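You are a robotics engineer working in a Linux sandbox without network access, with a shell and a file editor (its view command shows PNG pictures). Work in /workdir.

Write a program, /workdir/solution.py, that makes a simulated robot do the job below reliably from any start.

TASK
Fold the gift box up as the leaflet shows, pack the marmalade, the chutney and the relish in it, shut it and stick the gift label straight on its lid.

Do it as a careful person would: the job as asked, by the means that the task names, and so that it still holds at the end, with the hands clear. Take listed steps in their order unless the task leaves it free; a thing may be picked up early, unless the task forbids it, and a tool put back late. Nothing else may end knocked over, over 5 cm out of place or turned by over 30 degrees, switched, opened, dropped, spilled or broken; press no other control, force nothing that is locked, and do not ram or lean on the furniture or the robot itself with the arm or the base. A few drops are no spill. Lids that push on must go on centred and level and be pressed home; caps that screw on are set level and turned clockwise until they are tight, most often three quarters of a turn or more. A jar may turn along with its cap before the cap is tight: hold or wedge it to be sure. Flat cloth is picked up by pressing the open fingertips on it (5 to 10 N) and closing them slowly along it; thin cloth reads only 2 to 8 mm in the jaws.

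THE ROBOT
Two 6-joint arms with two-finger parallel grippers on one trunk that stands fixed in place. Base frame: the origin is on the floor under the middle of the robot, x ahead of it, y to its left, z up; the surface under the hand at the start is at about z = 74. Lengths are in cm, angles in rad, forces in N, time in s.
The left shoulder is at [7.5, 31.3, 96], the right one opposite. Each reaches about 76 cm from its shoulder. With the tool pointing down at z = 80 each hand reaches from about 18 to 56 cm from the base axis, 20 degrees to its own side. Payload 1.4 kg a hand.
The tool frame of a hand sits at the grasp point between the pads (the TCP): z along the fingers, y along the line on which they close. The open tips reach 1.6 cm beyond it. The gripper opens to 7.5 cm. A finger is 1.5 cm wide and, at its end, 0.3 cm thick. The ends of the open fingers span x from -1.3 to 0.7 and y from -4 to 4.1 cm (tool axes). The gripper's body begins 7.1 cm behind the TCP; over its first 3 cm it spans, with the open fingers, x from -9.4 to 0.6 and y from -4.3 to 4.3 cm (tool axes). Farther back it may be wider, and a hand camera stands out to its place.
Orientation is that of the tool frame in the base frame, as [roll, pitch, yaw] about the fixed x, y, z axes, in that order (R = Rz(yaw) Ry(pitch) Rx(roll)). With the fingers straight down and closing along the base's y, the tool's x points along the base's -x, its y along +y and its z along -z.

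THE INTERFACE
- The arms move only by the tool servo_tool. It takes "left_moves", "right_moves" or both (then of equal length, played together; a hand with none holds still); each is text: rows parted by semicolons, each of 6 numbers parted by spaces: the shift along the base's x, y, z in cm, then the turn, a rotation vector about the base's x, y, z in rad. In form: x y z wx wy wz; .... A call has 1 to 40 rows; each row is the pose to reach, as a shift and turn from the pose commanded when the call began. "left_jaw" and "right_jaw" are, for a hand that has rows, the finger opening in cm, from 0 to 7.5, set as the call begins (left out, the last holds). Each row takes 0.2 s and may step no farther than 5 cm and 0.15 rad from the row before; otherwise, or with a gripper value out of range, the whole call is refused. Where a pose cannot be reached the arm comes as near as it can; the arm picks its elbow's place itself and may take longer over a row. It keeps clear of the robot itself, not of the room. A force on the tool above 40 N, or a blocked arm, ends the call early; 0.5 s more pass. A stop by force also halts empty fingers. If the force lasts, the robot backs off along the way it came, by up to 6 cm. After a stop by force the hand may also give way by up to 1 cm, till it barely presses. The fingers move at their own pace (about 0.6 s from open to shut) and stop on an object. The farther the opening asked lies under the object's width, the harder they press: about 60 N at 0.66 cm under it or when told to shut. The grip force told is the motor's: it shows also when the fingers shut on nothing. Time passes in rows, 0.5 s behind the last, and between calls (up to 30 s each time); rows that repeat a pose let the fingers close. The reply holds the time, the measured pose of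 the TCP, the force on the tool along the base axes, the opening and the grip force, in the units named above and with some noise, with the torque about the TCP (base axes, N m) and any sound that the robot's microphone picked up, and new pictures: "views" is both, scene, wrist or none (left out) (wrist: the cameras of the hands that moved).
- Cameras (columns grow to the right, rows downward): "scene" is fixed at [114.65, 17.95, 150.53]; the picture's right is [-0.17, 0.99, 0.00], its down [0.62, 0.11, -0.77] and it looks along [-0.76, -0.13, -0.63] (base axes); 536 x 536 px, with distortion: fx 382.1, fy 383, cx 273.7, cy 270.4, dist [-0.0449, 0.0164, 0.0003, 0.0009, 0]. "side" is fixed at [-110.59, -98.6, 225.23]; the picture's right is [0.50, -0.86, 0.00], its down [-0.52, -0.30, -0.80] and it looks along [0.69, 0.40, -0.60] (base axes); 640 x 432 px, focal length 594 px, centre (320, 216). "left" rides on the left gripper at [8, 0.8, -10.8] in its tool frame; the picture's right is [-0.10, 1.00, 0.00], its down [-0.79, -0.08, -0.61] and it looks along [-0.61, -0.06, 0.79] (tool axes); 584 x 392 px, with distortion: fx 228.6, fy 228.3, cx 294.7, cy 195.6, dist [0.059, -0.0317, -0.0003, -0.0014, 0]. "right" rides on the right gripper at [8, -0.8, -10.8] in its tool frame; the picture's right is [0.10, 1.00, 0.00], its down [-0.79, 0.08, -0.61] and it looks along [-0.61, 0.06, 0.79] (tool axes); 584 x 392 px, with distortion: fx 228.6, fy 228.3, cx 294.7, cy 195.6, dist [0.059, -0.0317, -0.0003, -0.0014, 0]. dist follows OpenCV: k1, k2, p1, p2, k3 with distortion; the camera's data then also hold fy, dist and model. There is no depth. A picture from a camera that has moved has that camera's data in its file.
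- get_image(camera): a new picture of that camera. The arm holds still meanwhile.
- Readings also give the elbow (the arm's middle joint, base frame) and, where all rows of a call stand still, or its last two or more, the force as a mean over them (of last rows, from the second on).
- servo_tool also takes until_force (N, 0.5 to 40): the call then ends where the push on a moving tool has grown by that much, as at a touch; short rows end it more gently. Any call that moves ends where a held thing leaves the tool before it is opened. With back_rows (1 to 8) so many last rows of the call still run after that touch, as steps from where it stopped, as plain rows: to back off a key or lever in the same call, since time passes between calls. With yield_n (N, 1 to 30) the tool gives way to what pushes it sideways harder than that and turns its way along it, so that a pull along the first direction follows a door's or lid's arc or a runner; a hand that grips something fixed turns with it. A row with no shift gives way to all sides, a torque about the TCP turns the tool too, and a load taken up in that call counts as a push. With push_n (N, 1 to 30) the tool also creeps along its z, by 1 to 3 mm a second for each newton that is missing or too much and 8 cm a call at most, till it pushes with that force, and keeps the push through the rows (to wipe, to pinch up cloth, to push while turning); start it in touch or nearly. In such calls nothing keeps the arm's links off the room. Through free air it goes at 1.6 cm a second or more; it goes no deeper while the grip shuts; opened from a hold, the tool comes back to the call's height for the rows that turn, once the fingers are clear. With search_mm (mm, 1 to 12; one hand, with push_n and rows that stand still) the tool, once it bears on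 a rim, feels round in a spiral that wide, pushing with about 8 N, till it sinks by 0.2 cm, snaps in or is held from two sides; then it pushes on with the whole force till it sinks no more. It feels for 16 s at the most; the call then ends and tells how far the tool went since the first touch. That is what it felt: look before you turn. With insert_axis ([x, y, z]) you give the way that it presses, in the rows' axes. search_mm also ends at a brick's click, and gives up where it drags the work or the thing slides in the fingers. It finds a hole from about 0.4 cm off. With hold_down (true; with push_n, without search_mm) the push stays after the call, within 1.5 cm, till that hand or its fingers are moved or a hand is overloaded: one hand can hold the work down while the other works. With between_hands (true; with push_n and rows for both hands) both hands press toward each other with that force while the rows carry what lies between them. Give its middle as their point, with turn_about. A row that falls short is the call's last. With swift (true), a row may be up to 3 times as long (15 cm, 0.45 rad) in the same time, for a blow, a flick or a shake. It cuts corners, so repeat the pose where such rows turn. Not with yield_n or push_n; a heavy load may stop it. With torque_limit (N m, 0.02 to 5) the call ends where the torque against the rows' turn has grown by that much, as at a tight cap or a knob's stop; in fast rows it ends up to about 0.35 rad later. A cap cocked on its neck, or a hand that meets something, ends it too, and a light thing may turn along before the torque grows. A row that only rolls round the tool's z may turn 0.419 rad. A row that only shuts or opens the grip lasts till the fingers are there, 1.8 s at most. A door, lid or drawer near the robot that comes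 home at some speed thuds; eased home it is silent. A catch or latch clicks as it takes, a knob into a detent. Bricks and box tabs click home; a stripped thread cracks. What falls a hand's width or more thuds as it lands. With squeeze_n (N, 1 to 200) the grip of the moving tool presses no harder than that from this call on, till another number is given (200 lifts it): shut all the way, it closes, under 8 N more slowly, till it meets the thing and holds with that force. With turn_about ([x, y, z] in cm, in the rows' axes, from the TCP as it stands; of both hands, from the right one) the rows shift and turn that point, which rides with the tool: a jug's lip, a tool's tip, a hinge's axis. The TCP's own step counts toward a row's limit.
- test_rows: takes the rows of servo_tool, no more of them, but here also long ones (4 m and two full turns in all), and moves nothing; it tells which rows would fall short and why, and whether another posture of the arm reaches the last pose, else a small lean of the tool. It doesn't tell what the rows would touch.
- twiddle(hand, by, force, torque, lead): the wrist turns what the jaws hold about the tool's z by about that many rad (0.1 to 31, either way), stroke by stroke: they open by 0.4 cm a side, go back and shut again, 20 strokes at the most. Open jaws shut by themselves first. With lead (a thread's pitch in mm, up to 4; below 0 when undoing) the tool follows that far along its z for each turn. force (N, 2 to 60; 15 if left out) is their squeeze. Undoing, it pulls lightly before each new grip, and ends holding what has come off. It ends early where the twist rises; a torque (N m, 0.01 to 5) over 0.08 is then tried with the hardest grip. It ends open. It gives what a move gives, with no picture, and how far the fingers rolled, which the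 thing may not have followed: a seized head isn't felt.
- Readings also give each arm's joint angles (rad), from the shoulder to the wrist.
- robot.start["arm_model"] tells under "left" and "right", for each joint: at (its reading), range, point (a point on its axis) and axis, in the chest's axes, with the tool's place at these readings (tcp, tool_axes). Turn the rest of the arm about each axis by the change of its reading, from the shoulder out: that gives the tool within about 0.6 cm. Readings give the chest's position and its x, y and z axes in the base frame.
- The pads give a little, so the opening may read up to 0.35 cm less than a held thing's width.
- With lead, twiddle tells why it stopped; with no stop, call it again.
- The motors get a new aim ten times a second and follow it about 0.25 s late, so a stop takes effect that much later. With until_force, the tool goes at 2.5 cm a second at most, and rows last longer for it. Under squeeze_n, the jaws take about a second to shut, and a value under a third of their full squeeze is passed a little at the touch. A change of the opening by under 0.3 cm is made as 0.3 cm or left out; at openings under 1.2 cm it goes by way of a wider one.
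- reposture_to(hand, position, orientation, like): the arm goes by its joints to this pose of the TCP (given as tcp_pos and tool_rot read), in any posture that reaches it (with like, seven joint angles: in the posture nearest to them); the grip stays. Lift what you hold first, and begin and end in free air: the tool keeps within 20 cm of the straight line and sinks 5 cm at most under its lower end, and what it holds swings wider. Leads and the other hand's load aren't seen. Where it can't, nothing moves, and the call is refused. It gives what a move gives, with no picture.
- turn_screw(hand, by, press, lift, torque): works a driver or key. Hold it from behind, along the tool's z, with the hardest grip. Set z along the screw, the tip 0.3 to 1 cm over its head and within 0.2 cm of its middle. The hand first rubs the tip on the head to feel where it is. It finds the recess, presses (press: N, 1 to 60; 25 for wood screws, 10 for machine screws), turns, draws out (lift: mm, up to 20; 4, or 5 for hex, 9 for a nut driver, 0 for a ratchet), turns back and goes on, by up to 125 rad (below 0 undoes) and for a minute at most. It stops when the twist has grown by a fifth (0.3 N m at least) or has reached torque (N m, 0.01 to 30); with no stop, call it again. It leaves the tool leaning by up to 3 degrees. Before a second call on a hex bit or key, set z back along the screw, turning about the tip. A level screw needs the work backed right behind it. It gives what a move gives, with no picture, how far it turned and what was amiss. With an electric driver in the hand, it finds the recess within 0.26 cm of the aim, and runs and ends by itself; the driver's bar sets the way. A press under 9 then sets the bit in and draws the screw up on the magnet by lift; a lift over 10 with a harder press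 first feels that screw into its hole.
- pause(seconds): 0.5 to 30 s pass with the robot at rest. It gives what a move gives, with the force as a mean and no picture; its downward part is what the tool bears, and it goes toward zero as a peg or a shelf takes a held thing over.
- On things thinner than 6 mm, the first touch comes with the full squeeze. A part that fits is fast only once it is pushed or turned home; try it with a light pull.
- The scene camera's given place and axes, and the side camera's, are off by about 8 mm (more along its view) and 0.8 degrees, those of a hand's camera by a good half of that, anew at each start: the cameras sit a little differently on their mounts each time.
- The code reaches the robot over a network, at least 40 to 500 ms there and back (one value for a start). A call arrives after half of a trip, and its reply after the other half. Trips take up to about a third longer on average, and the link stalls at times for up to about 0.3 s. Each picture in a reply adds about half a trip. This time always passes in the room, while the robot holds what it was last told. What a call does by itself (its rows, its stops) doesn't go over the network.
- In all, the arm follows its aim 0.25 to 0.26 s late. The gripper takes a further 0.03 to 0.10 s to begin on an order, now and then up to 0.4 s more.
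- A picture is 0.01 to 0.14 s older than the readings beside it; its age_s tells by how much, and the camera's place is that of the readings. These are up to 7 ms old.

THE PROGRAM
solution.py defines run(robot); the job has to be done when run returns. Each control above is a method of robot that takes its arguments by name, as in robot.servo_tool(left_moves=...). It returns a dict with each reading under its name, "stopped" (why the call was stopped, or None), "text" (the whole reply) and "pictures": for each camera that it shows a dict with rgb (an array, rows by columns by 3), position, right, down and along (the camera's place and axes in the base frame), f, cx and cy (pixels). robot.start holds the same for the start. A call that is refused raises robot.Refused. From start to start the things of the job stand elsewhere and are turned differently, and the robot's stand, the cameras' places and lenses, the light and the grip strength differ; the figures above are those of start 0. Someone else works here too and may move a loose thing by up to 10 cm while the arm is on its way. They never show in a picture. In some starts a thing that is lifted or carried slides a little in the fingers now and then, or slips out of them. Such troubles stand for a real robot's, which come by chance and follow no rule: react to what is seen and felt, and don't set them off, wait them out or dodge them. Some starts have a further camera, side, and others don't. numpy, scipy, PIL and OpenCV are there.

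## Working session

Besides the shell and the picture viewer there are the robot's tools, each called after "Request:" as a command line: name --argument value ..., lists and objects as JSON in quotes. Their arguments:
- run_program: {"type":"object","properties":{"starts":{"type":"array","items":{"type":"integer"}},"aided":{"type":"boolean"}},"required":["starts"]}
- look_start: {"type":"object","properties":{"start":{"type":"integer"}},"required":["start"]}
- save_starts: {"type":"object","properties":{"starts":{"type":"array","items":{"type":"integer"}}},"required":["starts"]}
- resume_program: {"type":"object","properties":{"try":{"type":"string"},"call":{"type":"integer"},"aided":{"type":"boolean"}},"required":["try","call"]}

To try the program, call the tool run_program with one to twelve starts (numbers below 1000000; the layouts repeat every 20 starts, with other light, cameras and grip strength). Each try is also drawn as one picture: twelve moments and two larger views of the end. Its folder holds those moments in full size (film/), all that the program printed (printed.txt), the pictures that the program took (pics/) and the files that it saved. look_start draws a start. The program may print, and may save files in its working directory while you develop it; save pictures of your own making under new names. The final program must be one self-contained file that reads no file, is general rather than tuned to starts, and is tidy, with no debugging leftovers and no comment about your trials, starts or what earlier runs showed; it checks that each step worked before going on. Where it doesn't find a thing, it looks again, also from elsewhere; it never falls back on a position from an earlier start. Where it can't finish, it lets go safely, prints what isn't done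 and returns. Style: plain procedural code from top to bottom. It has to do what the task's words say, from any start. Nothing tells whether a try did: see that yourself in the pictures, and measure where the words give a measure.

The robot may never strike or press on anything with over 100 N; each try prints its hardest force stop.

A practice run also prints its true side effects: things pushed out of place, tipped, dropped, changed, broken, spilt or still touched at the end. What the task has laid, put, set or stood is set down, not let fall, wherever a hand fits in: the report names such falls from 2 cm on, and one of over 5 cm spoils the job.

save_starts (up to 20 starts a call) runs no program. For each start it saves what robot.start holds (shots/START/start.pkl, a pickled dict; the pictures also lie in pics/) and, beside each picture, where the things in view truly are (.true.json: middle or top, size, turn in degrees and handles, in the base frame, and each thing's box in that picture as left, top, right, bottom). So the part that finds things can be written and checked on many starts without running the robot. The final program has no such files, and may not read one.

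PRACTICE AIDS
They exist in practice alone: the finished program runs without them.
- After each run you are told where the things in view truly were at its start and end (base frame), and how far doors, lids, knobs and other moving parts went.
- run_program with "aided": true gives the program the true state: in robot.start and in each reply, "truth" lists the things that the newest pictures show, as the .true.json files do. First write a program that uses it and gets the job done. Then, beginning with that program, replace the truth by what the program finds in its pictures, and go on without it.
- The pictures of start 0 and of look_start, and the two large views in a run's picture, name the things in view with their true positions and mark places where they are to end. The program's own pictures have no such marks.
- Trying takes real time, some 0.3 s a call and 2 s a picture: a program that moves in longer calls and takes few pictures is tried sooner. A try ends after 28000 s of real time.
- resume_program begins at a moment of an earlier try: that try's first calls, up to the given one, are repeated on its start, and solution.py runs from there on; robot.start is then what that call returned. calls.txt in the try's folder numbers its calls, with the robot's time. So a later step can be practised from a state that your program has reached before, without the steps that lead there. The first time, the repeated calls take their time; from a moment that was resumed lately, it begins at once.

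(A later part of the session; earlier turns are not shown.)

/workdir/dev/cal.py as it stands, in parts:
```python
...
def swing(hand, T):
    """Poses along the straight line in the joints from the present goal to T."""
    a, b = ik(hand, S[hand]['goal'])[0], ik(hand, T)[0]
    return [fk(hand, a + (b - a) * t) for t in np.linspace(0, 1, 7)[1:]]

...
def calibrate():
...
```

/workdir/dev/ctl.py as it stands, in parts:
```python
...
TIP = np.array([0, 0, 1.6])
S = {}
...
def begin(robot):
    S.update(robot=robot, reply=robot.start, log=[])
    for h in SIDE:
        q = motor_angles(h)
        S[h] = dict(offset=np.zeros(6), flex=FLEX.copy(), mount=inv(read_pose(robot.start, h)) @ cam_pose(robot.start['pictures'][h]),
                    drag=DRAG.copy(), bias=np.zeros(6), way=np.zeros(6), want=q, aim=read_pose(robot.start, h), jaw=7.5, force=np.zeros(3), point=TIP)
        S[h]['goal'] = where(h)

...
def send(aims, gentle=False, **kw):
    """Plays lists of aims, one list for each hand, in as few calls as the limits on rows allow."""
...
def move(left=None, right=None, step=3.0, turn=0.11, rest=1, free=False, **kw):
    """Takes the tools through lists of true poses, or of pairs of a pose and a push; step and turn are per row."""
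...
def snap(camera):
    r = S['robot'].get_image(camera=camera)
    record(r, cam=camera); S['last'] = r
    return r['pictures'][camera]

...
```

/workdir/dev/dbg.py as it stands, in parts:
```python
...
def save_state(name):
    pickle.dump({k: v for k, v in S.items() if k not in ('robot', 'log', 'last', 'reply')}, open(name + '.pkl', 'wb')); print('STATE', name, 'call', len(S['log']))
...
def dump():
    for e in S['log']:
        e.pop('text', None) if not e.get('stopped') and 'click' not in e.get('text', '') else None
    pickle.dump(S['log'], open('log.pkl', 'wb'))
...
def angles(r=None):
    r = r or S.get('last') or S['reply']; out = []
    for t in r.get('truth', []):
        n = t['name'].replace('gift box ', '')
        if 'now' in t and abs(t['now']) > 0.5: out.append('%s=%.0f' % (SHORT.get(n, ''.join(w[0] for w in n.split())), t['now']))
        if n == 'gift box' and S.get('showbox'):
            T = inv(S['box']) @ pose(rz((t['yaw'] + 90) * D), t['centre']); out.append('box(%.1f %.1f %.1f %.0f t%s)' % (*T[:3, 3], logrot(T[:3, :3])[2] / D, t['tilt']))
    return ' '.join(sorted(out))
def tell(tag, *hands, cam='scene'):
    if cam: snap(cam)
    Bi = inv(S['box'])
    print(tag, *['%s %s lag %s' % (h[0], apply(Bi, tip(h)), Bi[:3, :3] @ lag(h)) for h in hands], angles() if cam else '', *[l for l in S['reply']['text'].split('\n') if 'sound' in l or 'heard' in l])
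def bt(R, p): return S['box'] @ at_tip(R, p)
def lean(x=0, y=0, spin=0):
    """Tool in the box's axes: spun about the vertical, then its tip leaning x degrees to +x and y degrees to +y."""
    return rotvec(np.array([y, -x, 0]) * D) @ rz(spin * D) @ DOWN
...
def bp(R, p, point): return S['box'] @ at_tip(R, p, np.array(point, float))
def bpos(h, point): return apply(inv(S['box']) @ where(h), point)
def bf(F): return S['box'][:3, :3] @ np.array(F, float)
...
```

```bash
cd /workdir
cat > dev/e8.py <<'E'
def pinch_scoop(h, edge, inward, spin, tilt=1.0, N=14, sq=7, up_to=35):
    edge, u = np.r_[edge, 0.], np.r_[inward, 0.]; up = np.array([0, 0, 1.])
    R0 = lean(*(tilt * u[:2]), spin); s = np.sign((R0 @ [0, 1, 0]) @ u)
    S[h]['point'] = TIP
    c = edge + (3.75 - .35) * u
    move(**{h: swing(h, bt(R0, c + 3 * up)), h + '_jaw': 7.5}, squeeze_n=200)
    move(**{h: [bt(R0, c + 1.2 * up), bt(R0, c + .35 * up), (bt(R0, c + .25 * up), bf([0, 0, -N]))]}, step=.4)
    def tips(): g = S['reply'][h + '_finger_gap']; return 'gap %.2f out %s in %s' % (g, bpos(h, [0, -s * g / 2, 1.6]) - edge, bpos(h, [0, s * g / 2, 1.6]) - edge)
    print('land', tips())
    send({h: [S[h]['aim']] * 6}, squeeze_n=sq, **{h + '_jaw': 5.8}); print('shut', tips(), S['reply'][h + '_finger_force'])
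    g = S['reply'][h + '_finger_gap']; pt = S[h]['point'] = np.array([0, s * g / 2, 1.6]); piv = bpos(h, pt); piv[2] = min(piv[2], .3)
    for th in (3, 8, 15, 25, up_to):
        move(**{h: (bp(lean(*((tilt - th) * u[:2]), spin), piv, pt), bf([0, 0, -N]))}, turn=.03); snap('scene'); print(th, tips(), angles())
    send({h: [S[h]['aim']] * 3}, **{h + '_jaw': 7.5}); snap('scene'); print('open', angles())
    move(**{h: bp(lean(*((tilt - th) * u[:2]), spin), piv + 3 * up - 1.5 * u, pt)}, step=1); S[h]['point'] = TIP
    move(**{h: bt(R0, c + 9 * up - 1.5 * u)}); tell('away')

def run(robot):
    begin(robot)
    try:
        calibrate(); save_state('cal'); S['showbox'] = 1
        pinch_scoop('right', [-12.1, -3], [1, 0], 90)
        save_state('s1')
    finally:
        dump()
E
./mk dev/e8.py
```

```text
(no output)
```

Request:
run_program --starts '[9]' --aided true

```text
start 9: the program ran to its end; ended at 100 s after 37 calls; force stops 0; side effects: none; picture: runs/027_start9/film.png
truly, at the start (base frame, cm): gift box middle [35.3, 2.1, 74.1], turned -79.0 degrees; marmalade middle [43.5, 27.5, 76.7], turned 24.0 degrees; gift box inside top [35.7, 2.2, 74.3], turned -79.0 degrees; chutney middle [39.0, 34.4, 76.7], turned 33.0 degrees; relish middle [34.5, 41.2, 76.7], turned 42.0 degrees; gift label middle [41.8, -32.0, 81.5], turned -110.0 degrees; gift box front wall middle [26.6, 0.3, 74.1], turned to 0.0 degrees (shut 90.0, open 0.0); gift box right front ear middle [29.1, -11.4, 74.1], turned to -0.0 degrees (shut 90.0, open 0.0); gift box right outer wall middle [37.9, -10.8, 74.1], turned to -0.0 degrees (shut 90.0, open 0.0); gift box left front ear middle [24.3, 12.1, 74.1], turned to -0.0 degrees (shut 90.0, open 0.0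); gift box right wall top middle [38.6, -14.3, 74.1], turned to 0.0 degrees (shut 90.0, open 0.0); gift box left inner wall middle [31.3, 21.9, 74.1], turned to 0.0 degrees (shut 90.0, open 0.0); gift box left outer wall middle [32.7, 14.9, 74.1], turned to -0.0 degrees (shut 90.0, open 0.0); gift box back wall middle [44.0, 3.8, 74.1], turned to -0.0 degrees (shut 90.0, open 0.0); gift box left wall top middle [32.0, 18.4, 74.1], turned to 0.0 degrees (shut 90.0, open 0.0); gift box right inner wall middle [39.3, -17.7, 74.1], turned to 0.0 degrees (shut 90.0, open 0.0)
truly, at the end (base frame, cm): gift box middle [35.2, 2.1, 74.2], turned -79.0 degrees; marmalade middle [43.5, 27.5, 76.7], turned 24.0 degrees; gift box inside top [35.6, 2.2, 74.3], turned -79.0 degrees; chutney middle [39.0, 34.4, 76.7], turned 33.0 degrees; relish middle [34.5, 41.2, 76.7], turned 42.0 degrees; gift label middle [41.8, -32.0, 81.5], turned -110.0 degrees; gift box front wall middle [26.5, 0.3, 74.5], turned to 6.6 degrees (shut 90.0, open 0.0); gift box right front ear middle [29.0, -11.4, 74.5], turned to 0.0 degrees (shut 90.0, open 0.0); gift box right outer wall middle [37.8, -10.8, 74.2], turned to 0.0 degrees (shut 90.0, open 0.0); gift box left front ear middle [24.3, 12.1, 74.5], turned to 0.0 degrees (shut 90.0, open 0.0); gift box right wall top middle [38.5, -14.3, 74.2], turned to -0.0 degrees (shut 90.0, open 0.0); gift box left outer wall middle [32.6, 14.9, 74.2], turned to 0.0 degrees (shut 90.0, open 0.0); gift box back wall middle [43.9, 3.8, 74.2], turned to -0.0 degrees (shut 90.0, open 0.0); gift box right inner wall middle [39.2, -17.7, 74.2], turned to -0.0 degrees (shut 90.0, open 0.0); gift box right back ear middle [46.2, -8.0, 74.2], turned to 0.0 degrees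 (shut 90.0, open 0.0); gift box left wall top middle [31.9, 18.4, 74.2], turned to -0.0 degrees (shut 90.0, open 0.0)
truly, parts that move: gift box front wall turns from 90 (shut) to 0 (open) degrees: 0 at the start, 0 to 26.4 on the way, 6.6 at the end; gift box right front ear turns from 90 (shut) to 0 (open) degrees: -0 at the start, -0 to -0 on the way, 0 at the end; gift box right outer wall turns from 90 (shut) to 0 (open) degrees: -0 at the start, -0 to -0 on the way, 0 at the end; gift box left front ear turns from 90 (shut) to 0 (open) degrees: -0 at the start, -0 to -0 on the way, 0 at the end; gift box right wall top turns from 90 (shut) to 0 (open) degrees: 0 at the start, 0 to 0 on the way, -0 at the end; gift box left inner wall turns from 90 (shut) to 0 (open) degrees: 0 at the start, 0 to 0 on the way, 0 at the end; gift box left outer wall turns from 90 (shut) to 0 (open) degrees: -0 at the start, -0 to -0 on the way, 0 at the end; gift box back wall turns from 90 (shut) to 0 (open) degrees: -0 at the start, -0 to -0 on the way, -0 at the end
calibration 1.56645633482743 14 [35.38  1.31] 10.020158322742644 [ 1.22 -1.81  0.01 -1.87  0.43 -1.41] [0.17 0.   0.12] [-1.23 -1.46  0.15  1.25  0.99 -0.09] [ 0.21 -0.08 -0.87] [0.2  0.16]
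STATE cal call 19
land gap 7.42 out [-0.57 -0.01  0.43] in [6.85 0.03 0.52]
shut gap 6.92 out [-0.11  0.04  0.41] in [6.81 0.07 0.55] 6.8
3 gap 6.90 out [-0.07  0.01  0.75] in [6.83 0.06 0.54] F=3 box(0.1 0.8 0.1 1 t0)
8 gap 6.88 out [-0.05 -0.02  1.33] in [6.78 0.04 0.52] F=9 box(0.1 0.8 0.1 1 t0)
15 gap 6.62 out [ 0.25 -0.02  2.09] in [6.68 0.01 0.53] F=16 box(0.1 0.8 0.1 1 t0)
25 gap 6.56 out [ 0.71 -0.02  3.12] in [6.71 0.03 0.48] F=26 box(0.1 0.8 0.1 1 t0)
35 gap 5.74 out [1.89 0.   3.63] in [6.68 0.04 0.47] F=7 box(-0.0 0.8 0.2 1 t0)
open F=7 box(-0.0 0.8 0.2 1 t0)
away F=7 box(-0.0 0.8 0.2 1 t0)
STATE s1 call 37
```

```bash
cd /workdir && ls . dev && cat mk && wc -l dev/*.py
```

```text
.:
dev
geom_dump.py
mk
pics
runs
shots
solution.py
start0
v

dev:
base.py
cal.py
cal1.pkl
col.py
ctl.py
dbg.py
e1.py
e2.py
e3.py
e4.py
e5.py
e6.py
e7.py
e8.py
kin.py
mont.py
t1.py
t2.py
t3.py
t4.py
t5.py
t6.py
t7.py
t8.py
tools.py
vis.py
#!/bin/bash
cd /workdir; cat dev/kin.py dev/vis.py dev/col.py dev/ctl.py dev/cal.py dev/dbg.py "$@" > solution.py; python3 -c "import solution"
   56 dev/base.py
   80 dev/cal.py
   23 dev/col.py
  141 dev/ctl.py
   69 dev/dbg.py
   17 dev/e1.py
   36 dev/e2.py
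    7 dev/e3.py
   20 dev/e4.py
   20 dev/e5.py
   21 dev/e6.py
   27 dev/e7.py
   25 dev/e8.py
   87 dev/kin.py
   15 dev/mont.py
   10 dev/t1.py
   19 dev/t2.py
   28 dev/t3.py
   45 dev/t4.py
   22 dev/t5.py
   16 dev/t6.py
   18 dev/t7.py
   21 dev/t8.py
   49 dev/tools.py
   96 dev/vis.py
  968 total
```

```bash
cd /workdir/dev && cat kin.py vis.py col.py
```

```text
import numpy as np
import cv2
from scipy.spatial.transform import Rotation as Rot
from scipy.optimize import least_squares

np.set_printoptions(precision=2, suppress=True, linewidth=160)
SIDE = {'left': 1, 'right': -1}
D = np.pi / 180

def rotvec(v): return cv2.Rodrigues(np.asarray(v, float))[0]
def logrot(R): return Rot.from_matrix(R).as_rotvec()
def rpy(a): return Rot.from_euler('xyz', a).as_matrix()
def rx(a): return rotvec([a, 0, 0])
def ry(a): return rotvec([0, a, 0])
def rz(a): return rotvec([0, 0, a])
def unit(v): return np.asarray(v, float) / np.linalg.norm(v)
def wrap(a): return (a + np.pi) % (2 * np.pi) - np.pi
def pose(R, p):
    T = np.eye(4); T[:3, :3] = R; T[:3, 3] = p; return T
def inv(T): return pose(T[:3, :3].T, -T[:3, :3].T @ T[:3, 3])
def apply(T, p): return np.asarray(p, float) @ T[:3, :3].T + T[:3, 3]

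DOWN = np.diag([-1., 1., -1.])
Q_LO = np.array([-2.583, -1.536, 0.035, -1.536, 0.035, -2.059])
Q_HI = np.array([3.019, 2.059, 3.054, 1.536, 3.107, 2.059])

def links(hand, q):
    """Frames of the six joints and of the tool; each joint turns about AXES[j] in its frame."""
    s = SIDE[hand]
    T1 = pose(rz(-s * q[0]), [6, 30 * s, 96])
    T2 = T1 @ pose(ry(q[1]), [2, 0, 0])
    T3 = T2 @ pose(ry(q[2] - np.pi / 2), [0, 0, 26.4])
    T4 = T3 @ pose(ry(q[3]), [24.5, 0, 6])
    T5 = T4 @ pose(rz(s * (q[4] - np.pi / 2)), [7.4, 0, 0])
    T6 = T5 @ pose(rx(-s * q[5]), [0, 0, 0])
    return [T1, T2, T3, T4, T5, T6, T6 @ pose(ry(np.pi / 2), [16.63, 0, -4.4])]

def fk(hand, q): return links(hand, q)[-1]

def jac(hand, q):
    s = SIDE[hand]; L = links(hand, q); J = np.zeros((6, 6))
    for j, a in enumerate([(0, 0, -s), (0, 1, 0), (0, 1, 0), (0, 1, 0), (0, 0, s), (-s, 0, 0)]):
        w = L[j][:3, :3] @ a
        J[:3, j] = np.cross(w, L[6][:3, 3] - L[j][:3, 3]); J[3:, j] = w
    return J

def ik(hand, T):
    """Joint angles for a tool pose, and the least margin to a limit (below 0: out of reach)."""
    s = SIDE[hand]
    W = apply(T, [-4.4, 0, -16.63]) - [6, 30 * s, 96]
    yaw = np.arctan2(W[1], W[0])
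    R = rz(-yaw) @ T[:3, :3] @ ry(-np.pi / 2)
    pitch = np.arctan2(-R[2, 0], R[0, 0])
    if pitch < -np.pi / 2: pitch += 2 * np.pi
    side = np.arcsin(np.clip(R[1, 0], -1, 1))
    M = rz(-side) @ ry(-pitch) @ R
    roll = np.arctan2(M[2, 1], M[1, 1])
    r = np.hypot(W[0], W[1]) - 2 - 7.4 * np.cos(pitch); h = W[2] + 7.4 * np.sin(pitch)
    a, b, d = 26.4, np.hypot(24.5, 6), np.hypot(r, h)
    bend = np.arccos(np.clip((d * d - a * a - b * b) / (2 * a * b), -1, 1))
    q2 = np.arctan2(r, h) - np.arctan2(b * np.sin(bend), a + b * np.cos(bend))
    q3 = bend + np.arctan2(6, 24.5)
    q = np.array([-s * yaw, q2, q3, pitch - q2 - q3 + np.pi / 2, np.pi / 2 + s * side, -s * roll])
    margin = min((q - Q_LO).min(), (Q_HI - q).min(), (a + b - d) / 10)
    return q, margin

def joints(r, hand): return np.delete(np.array(r[hand + '_joint angles']), 2)
def read_pose(r, hand): return pose(rpy(r[hand + '_tool_rot']), r[hand + '_tcp_pos'])
def cam_pose(p): return pose(np.array([p['right'], p['down'], p['along']]).T, p['position'])
def cam_k(p): return np.array([[p['f'], 0, p['cx']], [0, p.get('fy', p['f']), p['cy']], [0, 0, 1.]]), np.array(p.get('dist', np.zeros(5)), float)
def project(p, C, X):
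    K, dist = cam_k(p)
    c = apply(inv(C), np.reshape(X, (-1, 3)))
    z = np.maximum(c[:, 2], 1e-3)
    x, y = c[:, 0] / z, c[:, 1] / z
    r2 = np.minimum(x * x + y * y, 2.6)
    k = 1 + dist[0] * r2 + dist[1] * r2 ** 2 + dist[4] * r2 ** 3
    u = x * k + 2 * dist[2] * x * y + dist[3] * (r2 + 2 * x * x)
    v = y * k + dist[2] * (r2 + 2 * y * y) + 2 * dist[3] * x * y
    return np.c_[K[0, 0] * u + K[0, 2], K[1, 1] * v + K[1, 2]]
def rays(p, C, uv):
    K, dist = cam_k(p)
    n = cv2.undistortPointsIter(np.reshape(uv, (-1, 1, 2)).astype(float), K, dist, None, None, (3, 30, 1e-8))[:, 0]
    return np.c_[n, np.ones(len(n))] @ C[:3, :3].T
def on_plane(p, C, uv, z):
    d = rays(p, C, uv)
    return C[:3, 3] + d * ((z - C[2, 3]) / d[:, 2:3])
CARD = 0.28
HALF = [(-11.1, 0), (-11.4, .7), (-12.1, 1.0), (-12.1, 9.5), (-11.9, 9.5), (-11.78, 12.1), (-10.27, 14.67), (-6.5, 14.67), (-6.1, 14.25), (-5.77, 14.25),
        (-5.77, 16.33), (-5.39, 16.33), (-5.39, 17), (-5.09, 23.2), (5.09, 23.2), (5.39, 17), (5.39, 16.33), (5.77, 16.33), (5.77, 14.25), (6.1, 14.25), (6.5, 14.67), (10.27, 14.67),
        (11.78, 12.1), (11.9, 9.5), (12.13, 9.5), (12.4, 8.72), (12.85, 10.45), (13.9, 11.93), (15.4, 13.15), (17.1, 14.25), (20.42, 14.25), (22.4, 8.72), (23.13, 8.72),
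        (23.13, 8.25), (26.9, 8.25), (27.9, 7.98), (28.63, 7.25), (28.9, 6.25), (28.9, 0)]
OUTLINE = np.array(HALF + [(x, -y) for x, y in HALF[-2:0:-1]])

def edge_samples(poly, gap=0.6, least=1.2, trim=0.35):
    """Points along a polygon's longer edges, with outward normals and edge numbers."""
    P, N, I = [], [], []
    turn = np.sign(np.sum(poly[:, 0] * np.roll(poly[:, 1], -1) - poly[:, 1] * np.roll(poly[:, 0], -1)))
    for i, (a, b) in enumerate(zip(poly, np.roll(poly, -1, 0))):
        L = np.linalg.norm(b - a)
        if L < least: continue
        t = (b - a) / L
        for s in np.linspace(trim, L - trim, max(2, int(L / gap))):
            P.append(a + s * t); N.append(turn * np.array([t[1], -t[0]])); I.append(i)
    return np.array(P), np.array(N), np.array(I)

def redness(rgb):
    f = cv2.GaussianBlur(rgb.astype(np.float32), (0, 0), 0.6)
    return (f[..., 0] - f[..., 1]) / (f[..., 0] + f[..., 1] + 25), f

def sample(im, uv):
    uv = uv.astype(np.float32)
    return cv2.remap(im, uv[..., 0] - .5, uv[..., 1] - .5, cv2.INTER_LINEAR, borderMode=cv2.BORDER_REPLICATE)

def red_mask(rgb):
    red, f = redness(rgb)
    return (red > 0.36) & (f[..., 1] - f[..., 2] < 0.16 * (f[..., 0] - f[..., 2]) + 4)

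def nudge(T, x): return T @ pose(rotvec(x[3:]), x[:3])

def blank_edges(p, C, reach):
    """Where the flat blank's outline shows in a picture, for a camera at C in the blank's frame."""
    P, N, I = edge_samples(OUTLINE)
    keep = ~((np.abs(P[:, 1]) > 23) & (np.abs(np.abs(P[:, 0]) - 3) < 1.4))
    P, N, I = P[keep], N[keep], I[keep]
    facing = ((C[:2, 3] - P) * N).sum(1) > 0
    X = np.c_[P, np.where(facing, 0, CARD)]
    uv = project(p, C, X)
    t = project(p, C, X + 0.1 * np.c_[-N[:, 1], N[:, 0], 0 * facing]) - uv
    n = np.c_[t[:, 1], -t[:, 0]] / (np.linalg.norm(t, axis=1)[:, None] + 1e-9)
    n *= np.sign(((project(p, C, X + 0.1 * np.c_[N, 0 * facing]) - uv) * n).sum(1))[:, None]
    red, f = redness(p['rgb'])
    s = np.arange(-reach - 4, reach + 4.01, 0.5)
    line = uv[:, None] + s[None, :, None] * n[:, None]
    r, g = sample(red, line), sample(f[..., 1], line)
    k = np.arange(8, len(s) - 8)
    inner, outer = (r[:, k - 6] + r[:, k - 8]) / 2, (r[:, k + 6] + r[:, k + 8]) / 2
    score = (r[:, k - 2] - r[:, k + 2]) * (inner > 0.36) * (outer < 0.3) * (g[:, k + 6] > g[:, k - 6] + 20) * (outer > 0.02) * (1 - 0.3 * np.abs(s[k]) / reach)
    best = k[score.argmax(1)]
    rows = np.arange(len(P))[:, None]
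    w = sample((p['rgb'][..., 1].astype(np.float32) / 255) ** 2.2, line)[rows, best[:, None] + np.arange(-6, 7)]
    lo, hi = w[:, :2].mean(1), w[:, -2:].mean(1)
    frac = np.clip((w - lo[:, None]) / (hi - lo + 1e-6)[:, None], -0.3, 1.3)
    at = s[best] + 0.5 * (6.8 - frac.sum(1))
    found = uv + at[:, None] * n
    h, wd = red.shape
    ok = (score.max(1) > 0.08) & (found > 5).all(1) & (found < [wd - 5, h - 5]).all(1) & (apply(inv(C), X)[:, 2] > 3)
    return X[ok], found[ok], n[ok], I[ok], N[ok]

def fit_camera(p, C, reaches=(16, 10, 5, 3, 2)):
    for reach in reaches:
        X, uv, n, I, N = blank_edges(p, C, reach)
        if len(X) < 25: return None
        def miss(x): return np.r_[((project(p, nudge(C, x), X) - uv) * n).sum(1), x[:3] / 3, x[3:] / 0.15]
        sol = least_squares(miss, np.zeros(6), loss='cauchy', f_scale=reach / 4)
        C = nudge(C, sol.x)
    return C, (X, uv, n, I, N), sol.fun[:-6]

def coarse_blank(views, yaws=np.arange(-75, 76, 3), xr=(5, 80), yr=(-65, 55), s=2):
    """Best match of the outline to the red seen on the table in (picture, camera pose) pairs."""
    xs, ys = np.arange(xr[0] - 32, xr[1] + 32, 1 / s), np.arange(yr[0] - 32, yr[1] + 32, 1 / s)
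    X, Y = np.meshgrid(xs, ys, indexing='ij')
    pts = np.c_[X.ravel(), Y.ravel(), np.full(X.size, 74.2)]
    vote = np.zeros(X.shape, np.float32)
    for p, C in views:
        uv = project(p, C, pts).reshape(X.shape + (2,))
        h, w = p['rgb'].shape[:2]
        c = apply(inv(C), pts).reshape(X.shape + (3,))
        seen = (uv > 0).all(2) & (uv < [w, h]).all(2) & (c[..., 2] > 0.55 * np.hypot(c[..., 0], c[..., 1]))
        red, f = redness(p['rgb'])
        m = red_mask(p['rgb'])
        v = np.where(m, 1.0, np.where((red > 0.03) & (f[..., 1] > 70), -1.0, -0.1)).astype(np.float32)
        vote += sample(v, uv) * seen
    best = (-1e9,)
    for yaw in yaws:
        o = OUTLINE @ rz(yaw * D)[:2, :2].T
        t = np.zeros((64 * s + 1,) * 2, np.uint8)
        cv2.fillPoly(t, [np.round((o[:, ::-1] + 32) * s * 16).astype(np.int32)], 1, shift=4)
        t = (t - 0.5 * (cv2.dilate(t, np.ones((3 * s + 1,) * 2, np.uint8)) - t)).astype(np.float32)
        m = cv2.matchTemplate(vote, t, cv2.TM_CCORR)
        i, j = np.unravel_index(m.argmax(), m.shape)
        if m[i, j] > best[0]: best = (m[i, j], pose(rz(yaw * D), [xs[i] + 32, ys[j] + 32, 74]))
    return best[1], best[0] / s / s
def grid(xs, ys, zs, r): return [(x, y, z, r) for x in xs for y in ys for z in zs]

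FINGER = np.array(grid([-.3, .3], [.15], [1.35], .3) + grid([-1.1, -.4, .25], [.2], [.5], .4) + grid([-2, -1, .1], [.35], [-.6], .5) + grid([-3.1, -1.6, -.1], [.5], [-1.9], .7)
                  + grid([-4.4, -2.4, -.4], [.85], [-3.3], 1) + grid([-6.6, -4.6, -2.6, -.6], [1.25], [-4.9], 1.3) + grid([-8.2, -5.7, -3.2, -.7], [1.4], [-6.4], 1.6))
PALM = np.array(grid([-8, -5.6, -3.2, -.8], [-2.9, 0, 2.9], [-7.4], 1.7) + grid([-4.4], [0], [-10.5, -13.5, -16.6], 3.3) + grid([0, 2, 4, 6], [0], [-12.4], 1.2) + [(8.6, 0, -11.8, 2.1)])
ARM = {2: np.array([(0, 0, 0, 4.2)] + grid([4, 8, 12, 16, 20], [0], [6], 3.8) + [(24.5, 0, 6, 4.2)]), 3: np.array([(3.7, 0, 1, 3.6), (3.2, 0, 6.5, 3.8), (7.4, 0, 6.5, 4.1)])}

def spheres(hand, q, jaw):
    """Middles and radii of spheres that cover the arm from its elbow on; the fingers come first."""
    L = links(hand, q)
    finger = FINGER + [0, jaw / 2, 0, 0]
    parts = [(6, finger), (6, finger * [1, -1, 1, 1]), (6, PALM), (3, ARM[3]), (2, ARM[2])]
    return np.concatenate([np.c_[apply(L[k], b[:, :3]), b[:, 3]] for k, b in parts])

def block(T, lo, hi): return T @ pose(np.eye(3), (np.array(lo) + hi) / 2), (np.array(hi, float) - lo) / 2

def block_gaps(balls, b):
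    d = np.abs((balls[:, :3] - b[0][:3, 3]) @ b[0][:3, :3]) - b[1]
    return np.linalg.norm(np.maximum(d, 0), axis=1) + np.minimum(d.max(1), 0) - balls[:, 3]

def ball_gaps(a, b): return np.linalg.norm(a[:, None, :3] - b[None, :, :3], axis=2) - a[:, 3:] - b[:, 3]

PLATFORM = block(np.eye(4), [-8, -43, 80], [17, 43, 86])
```

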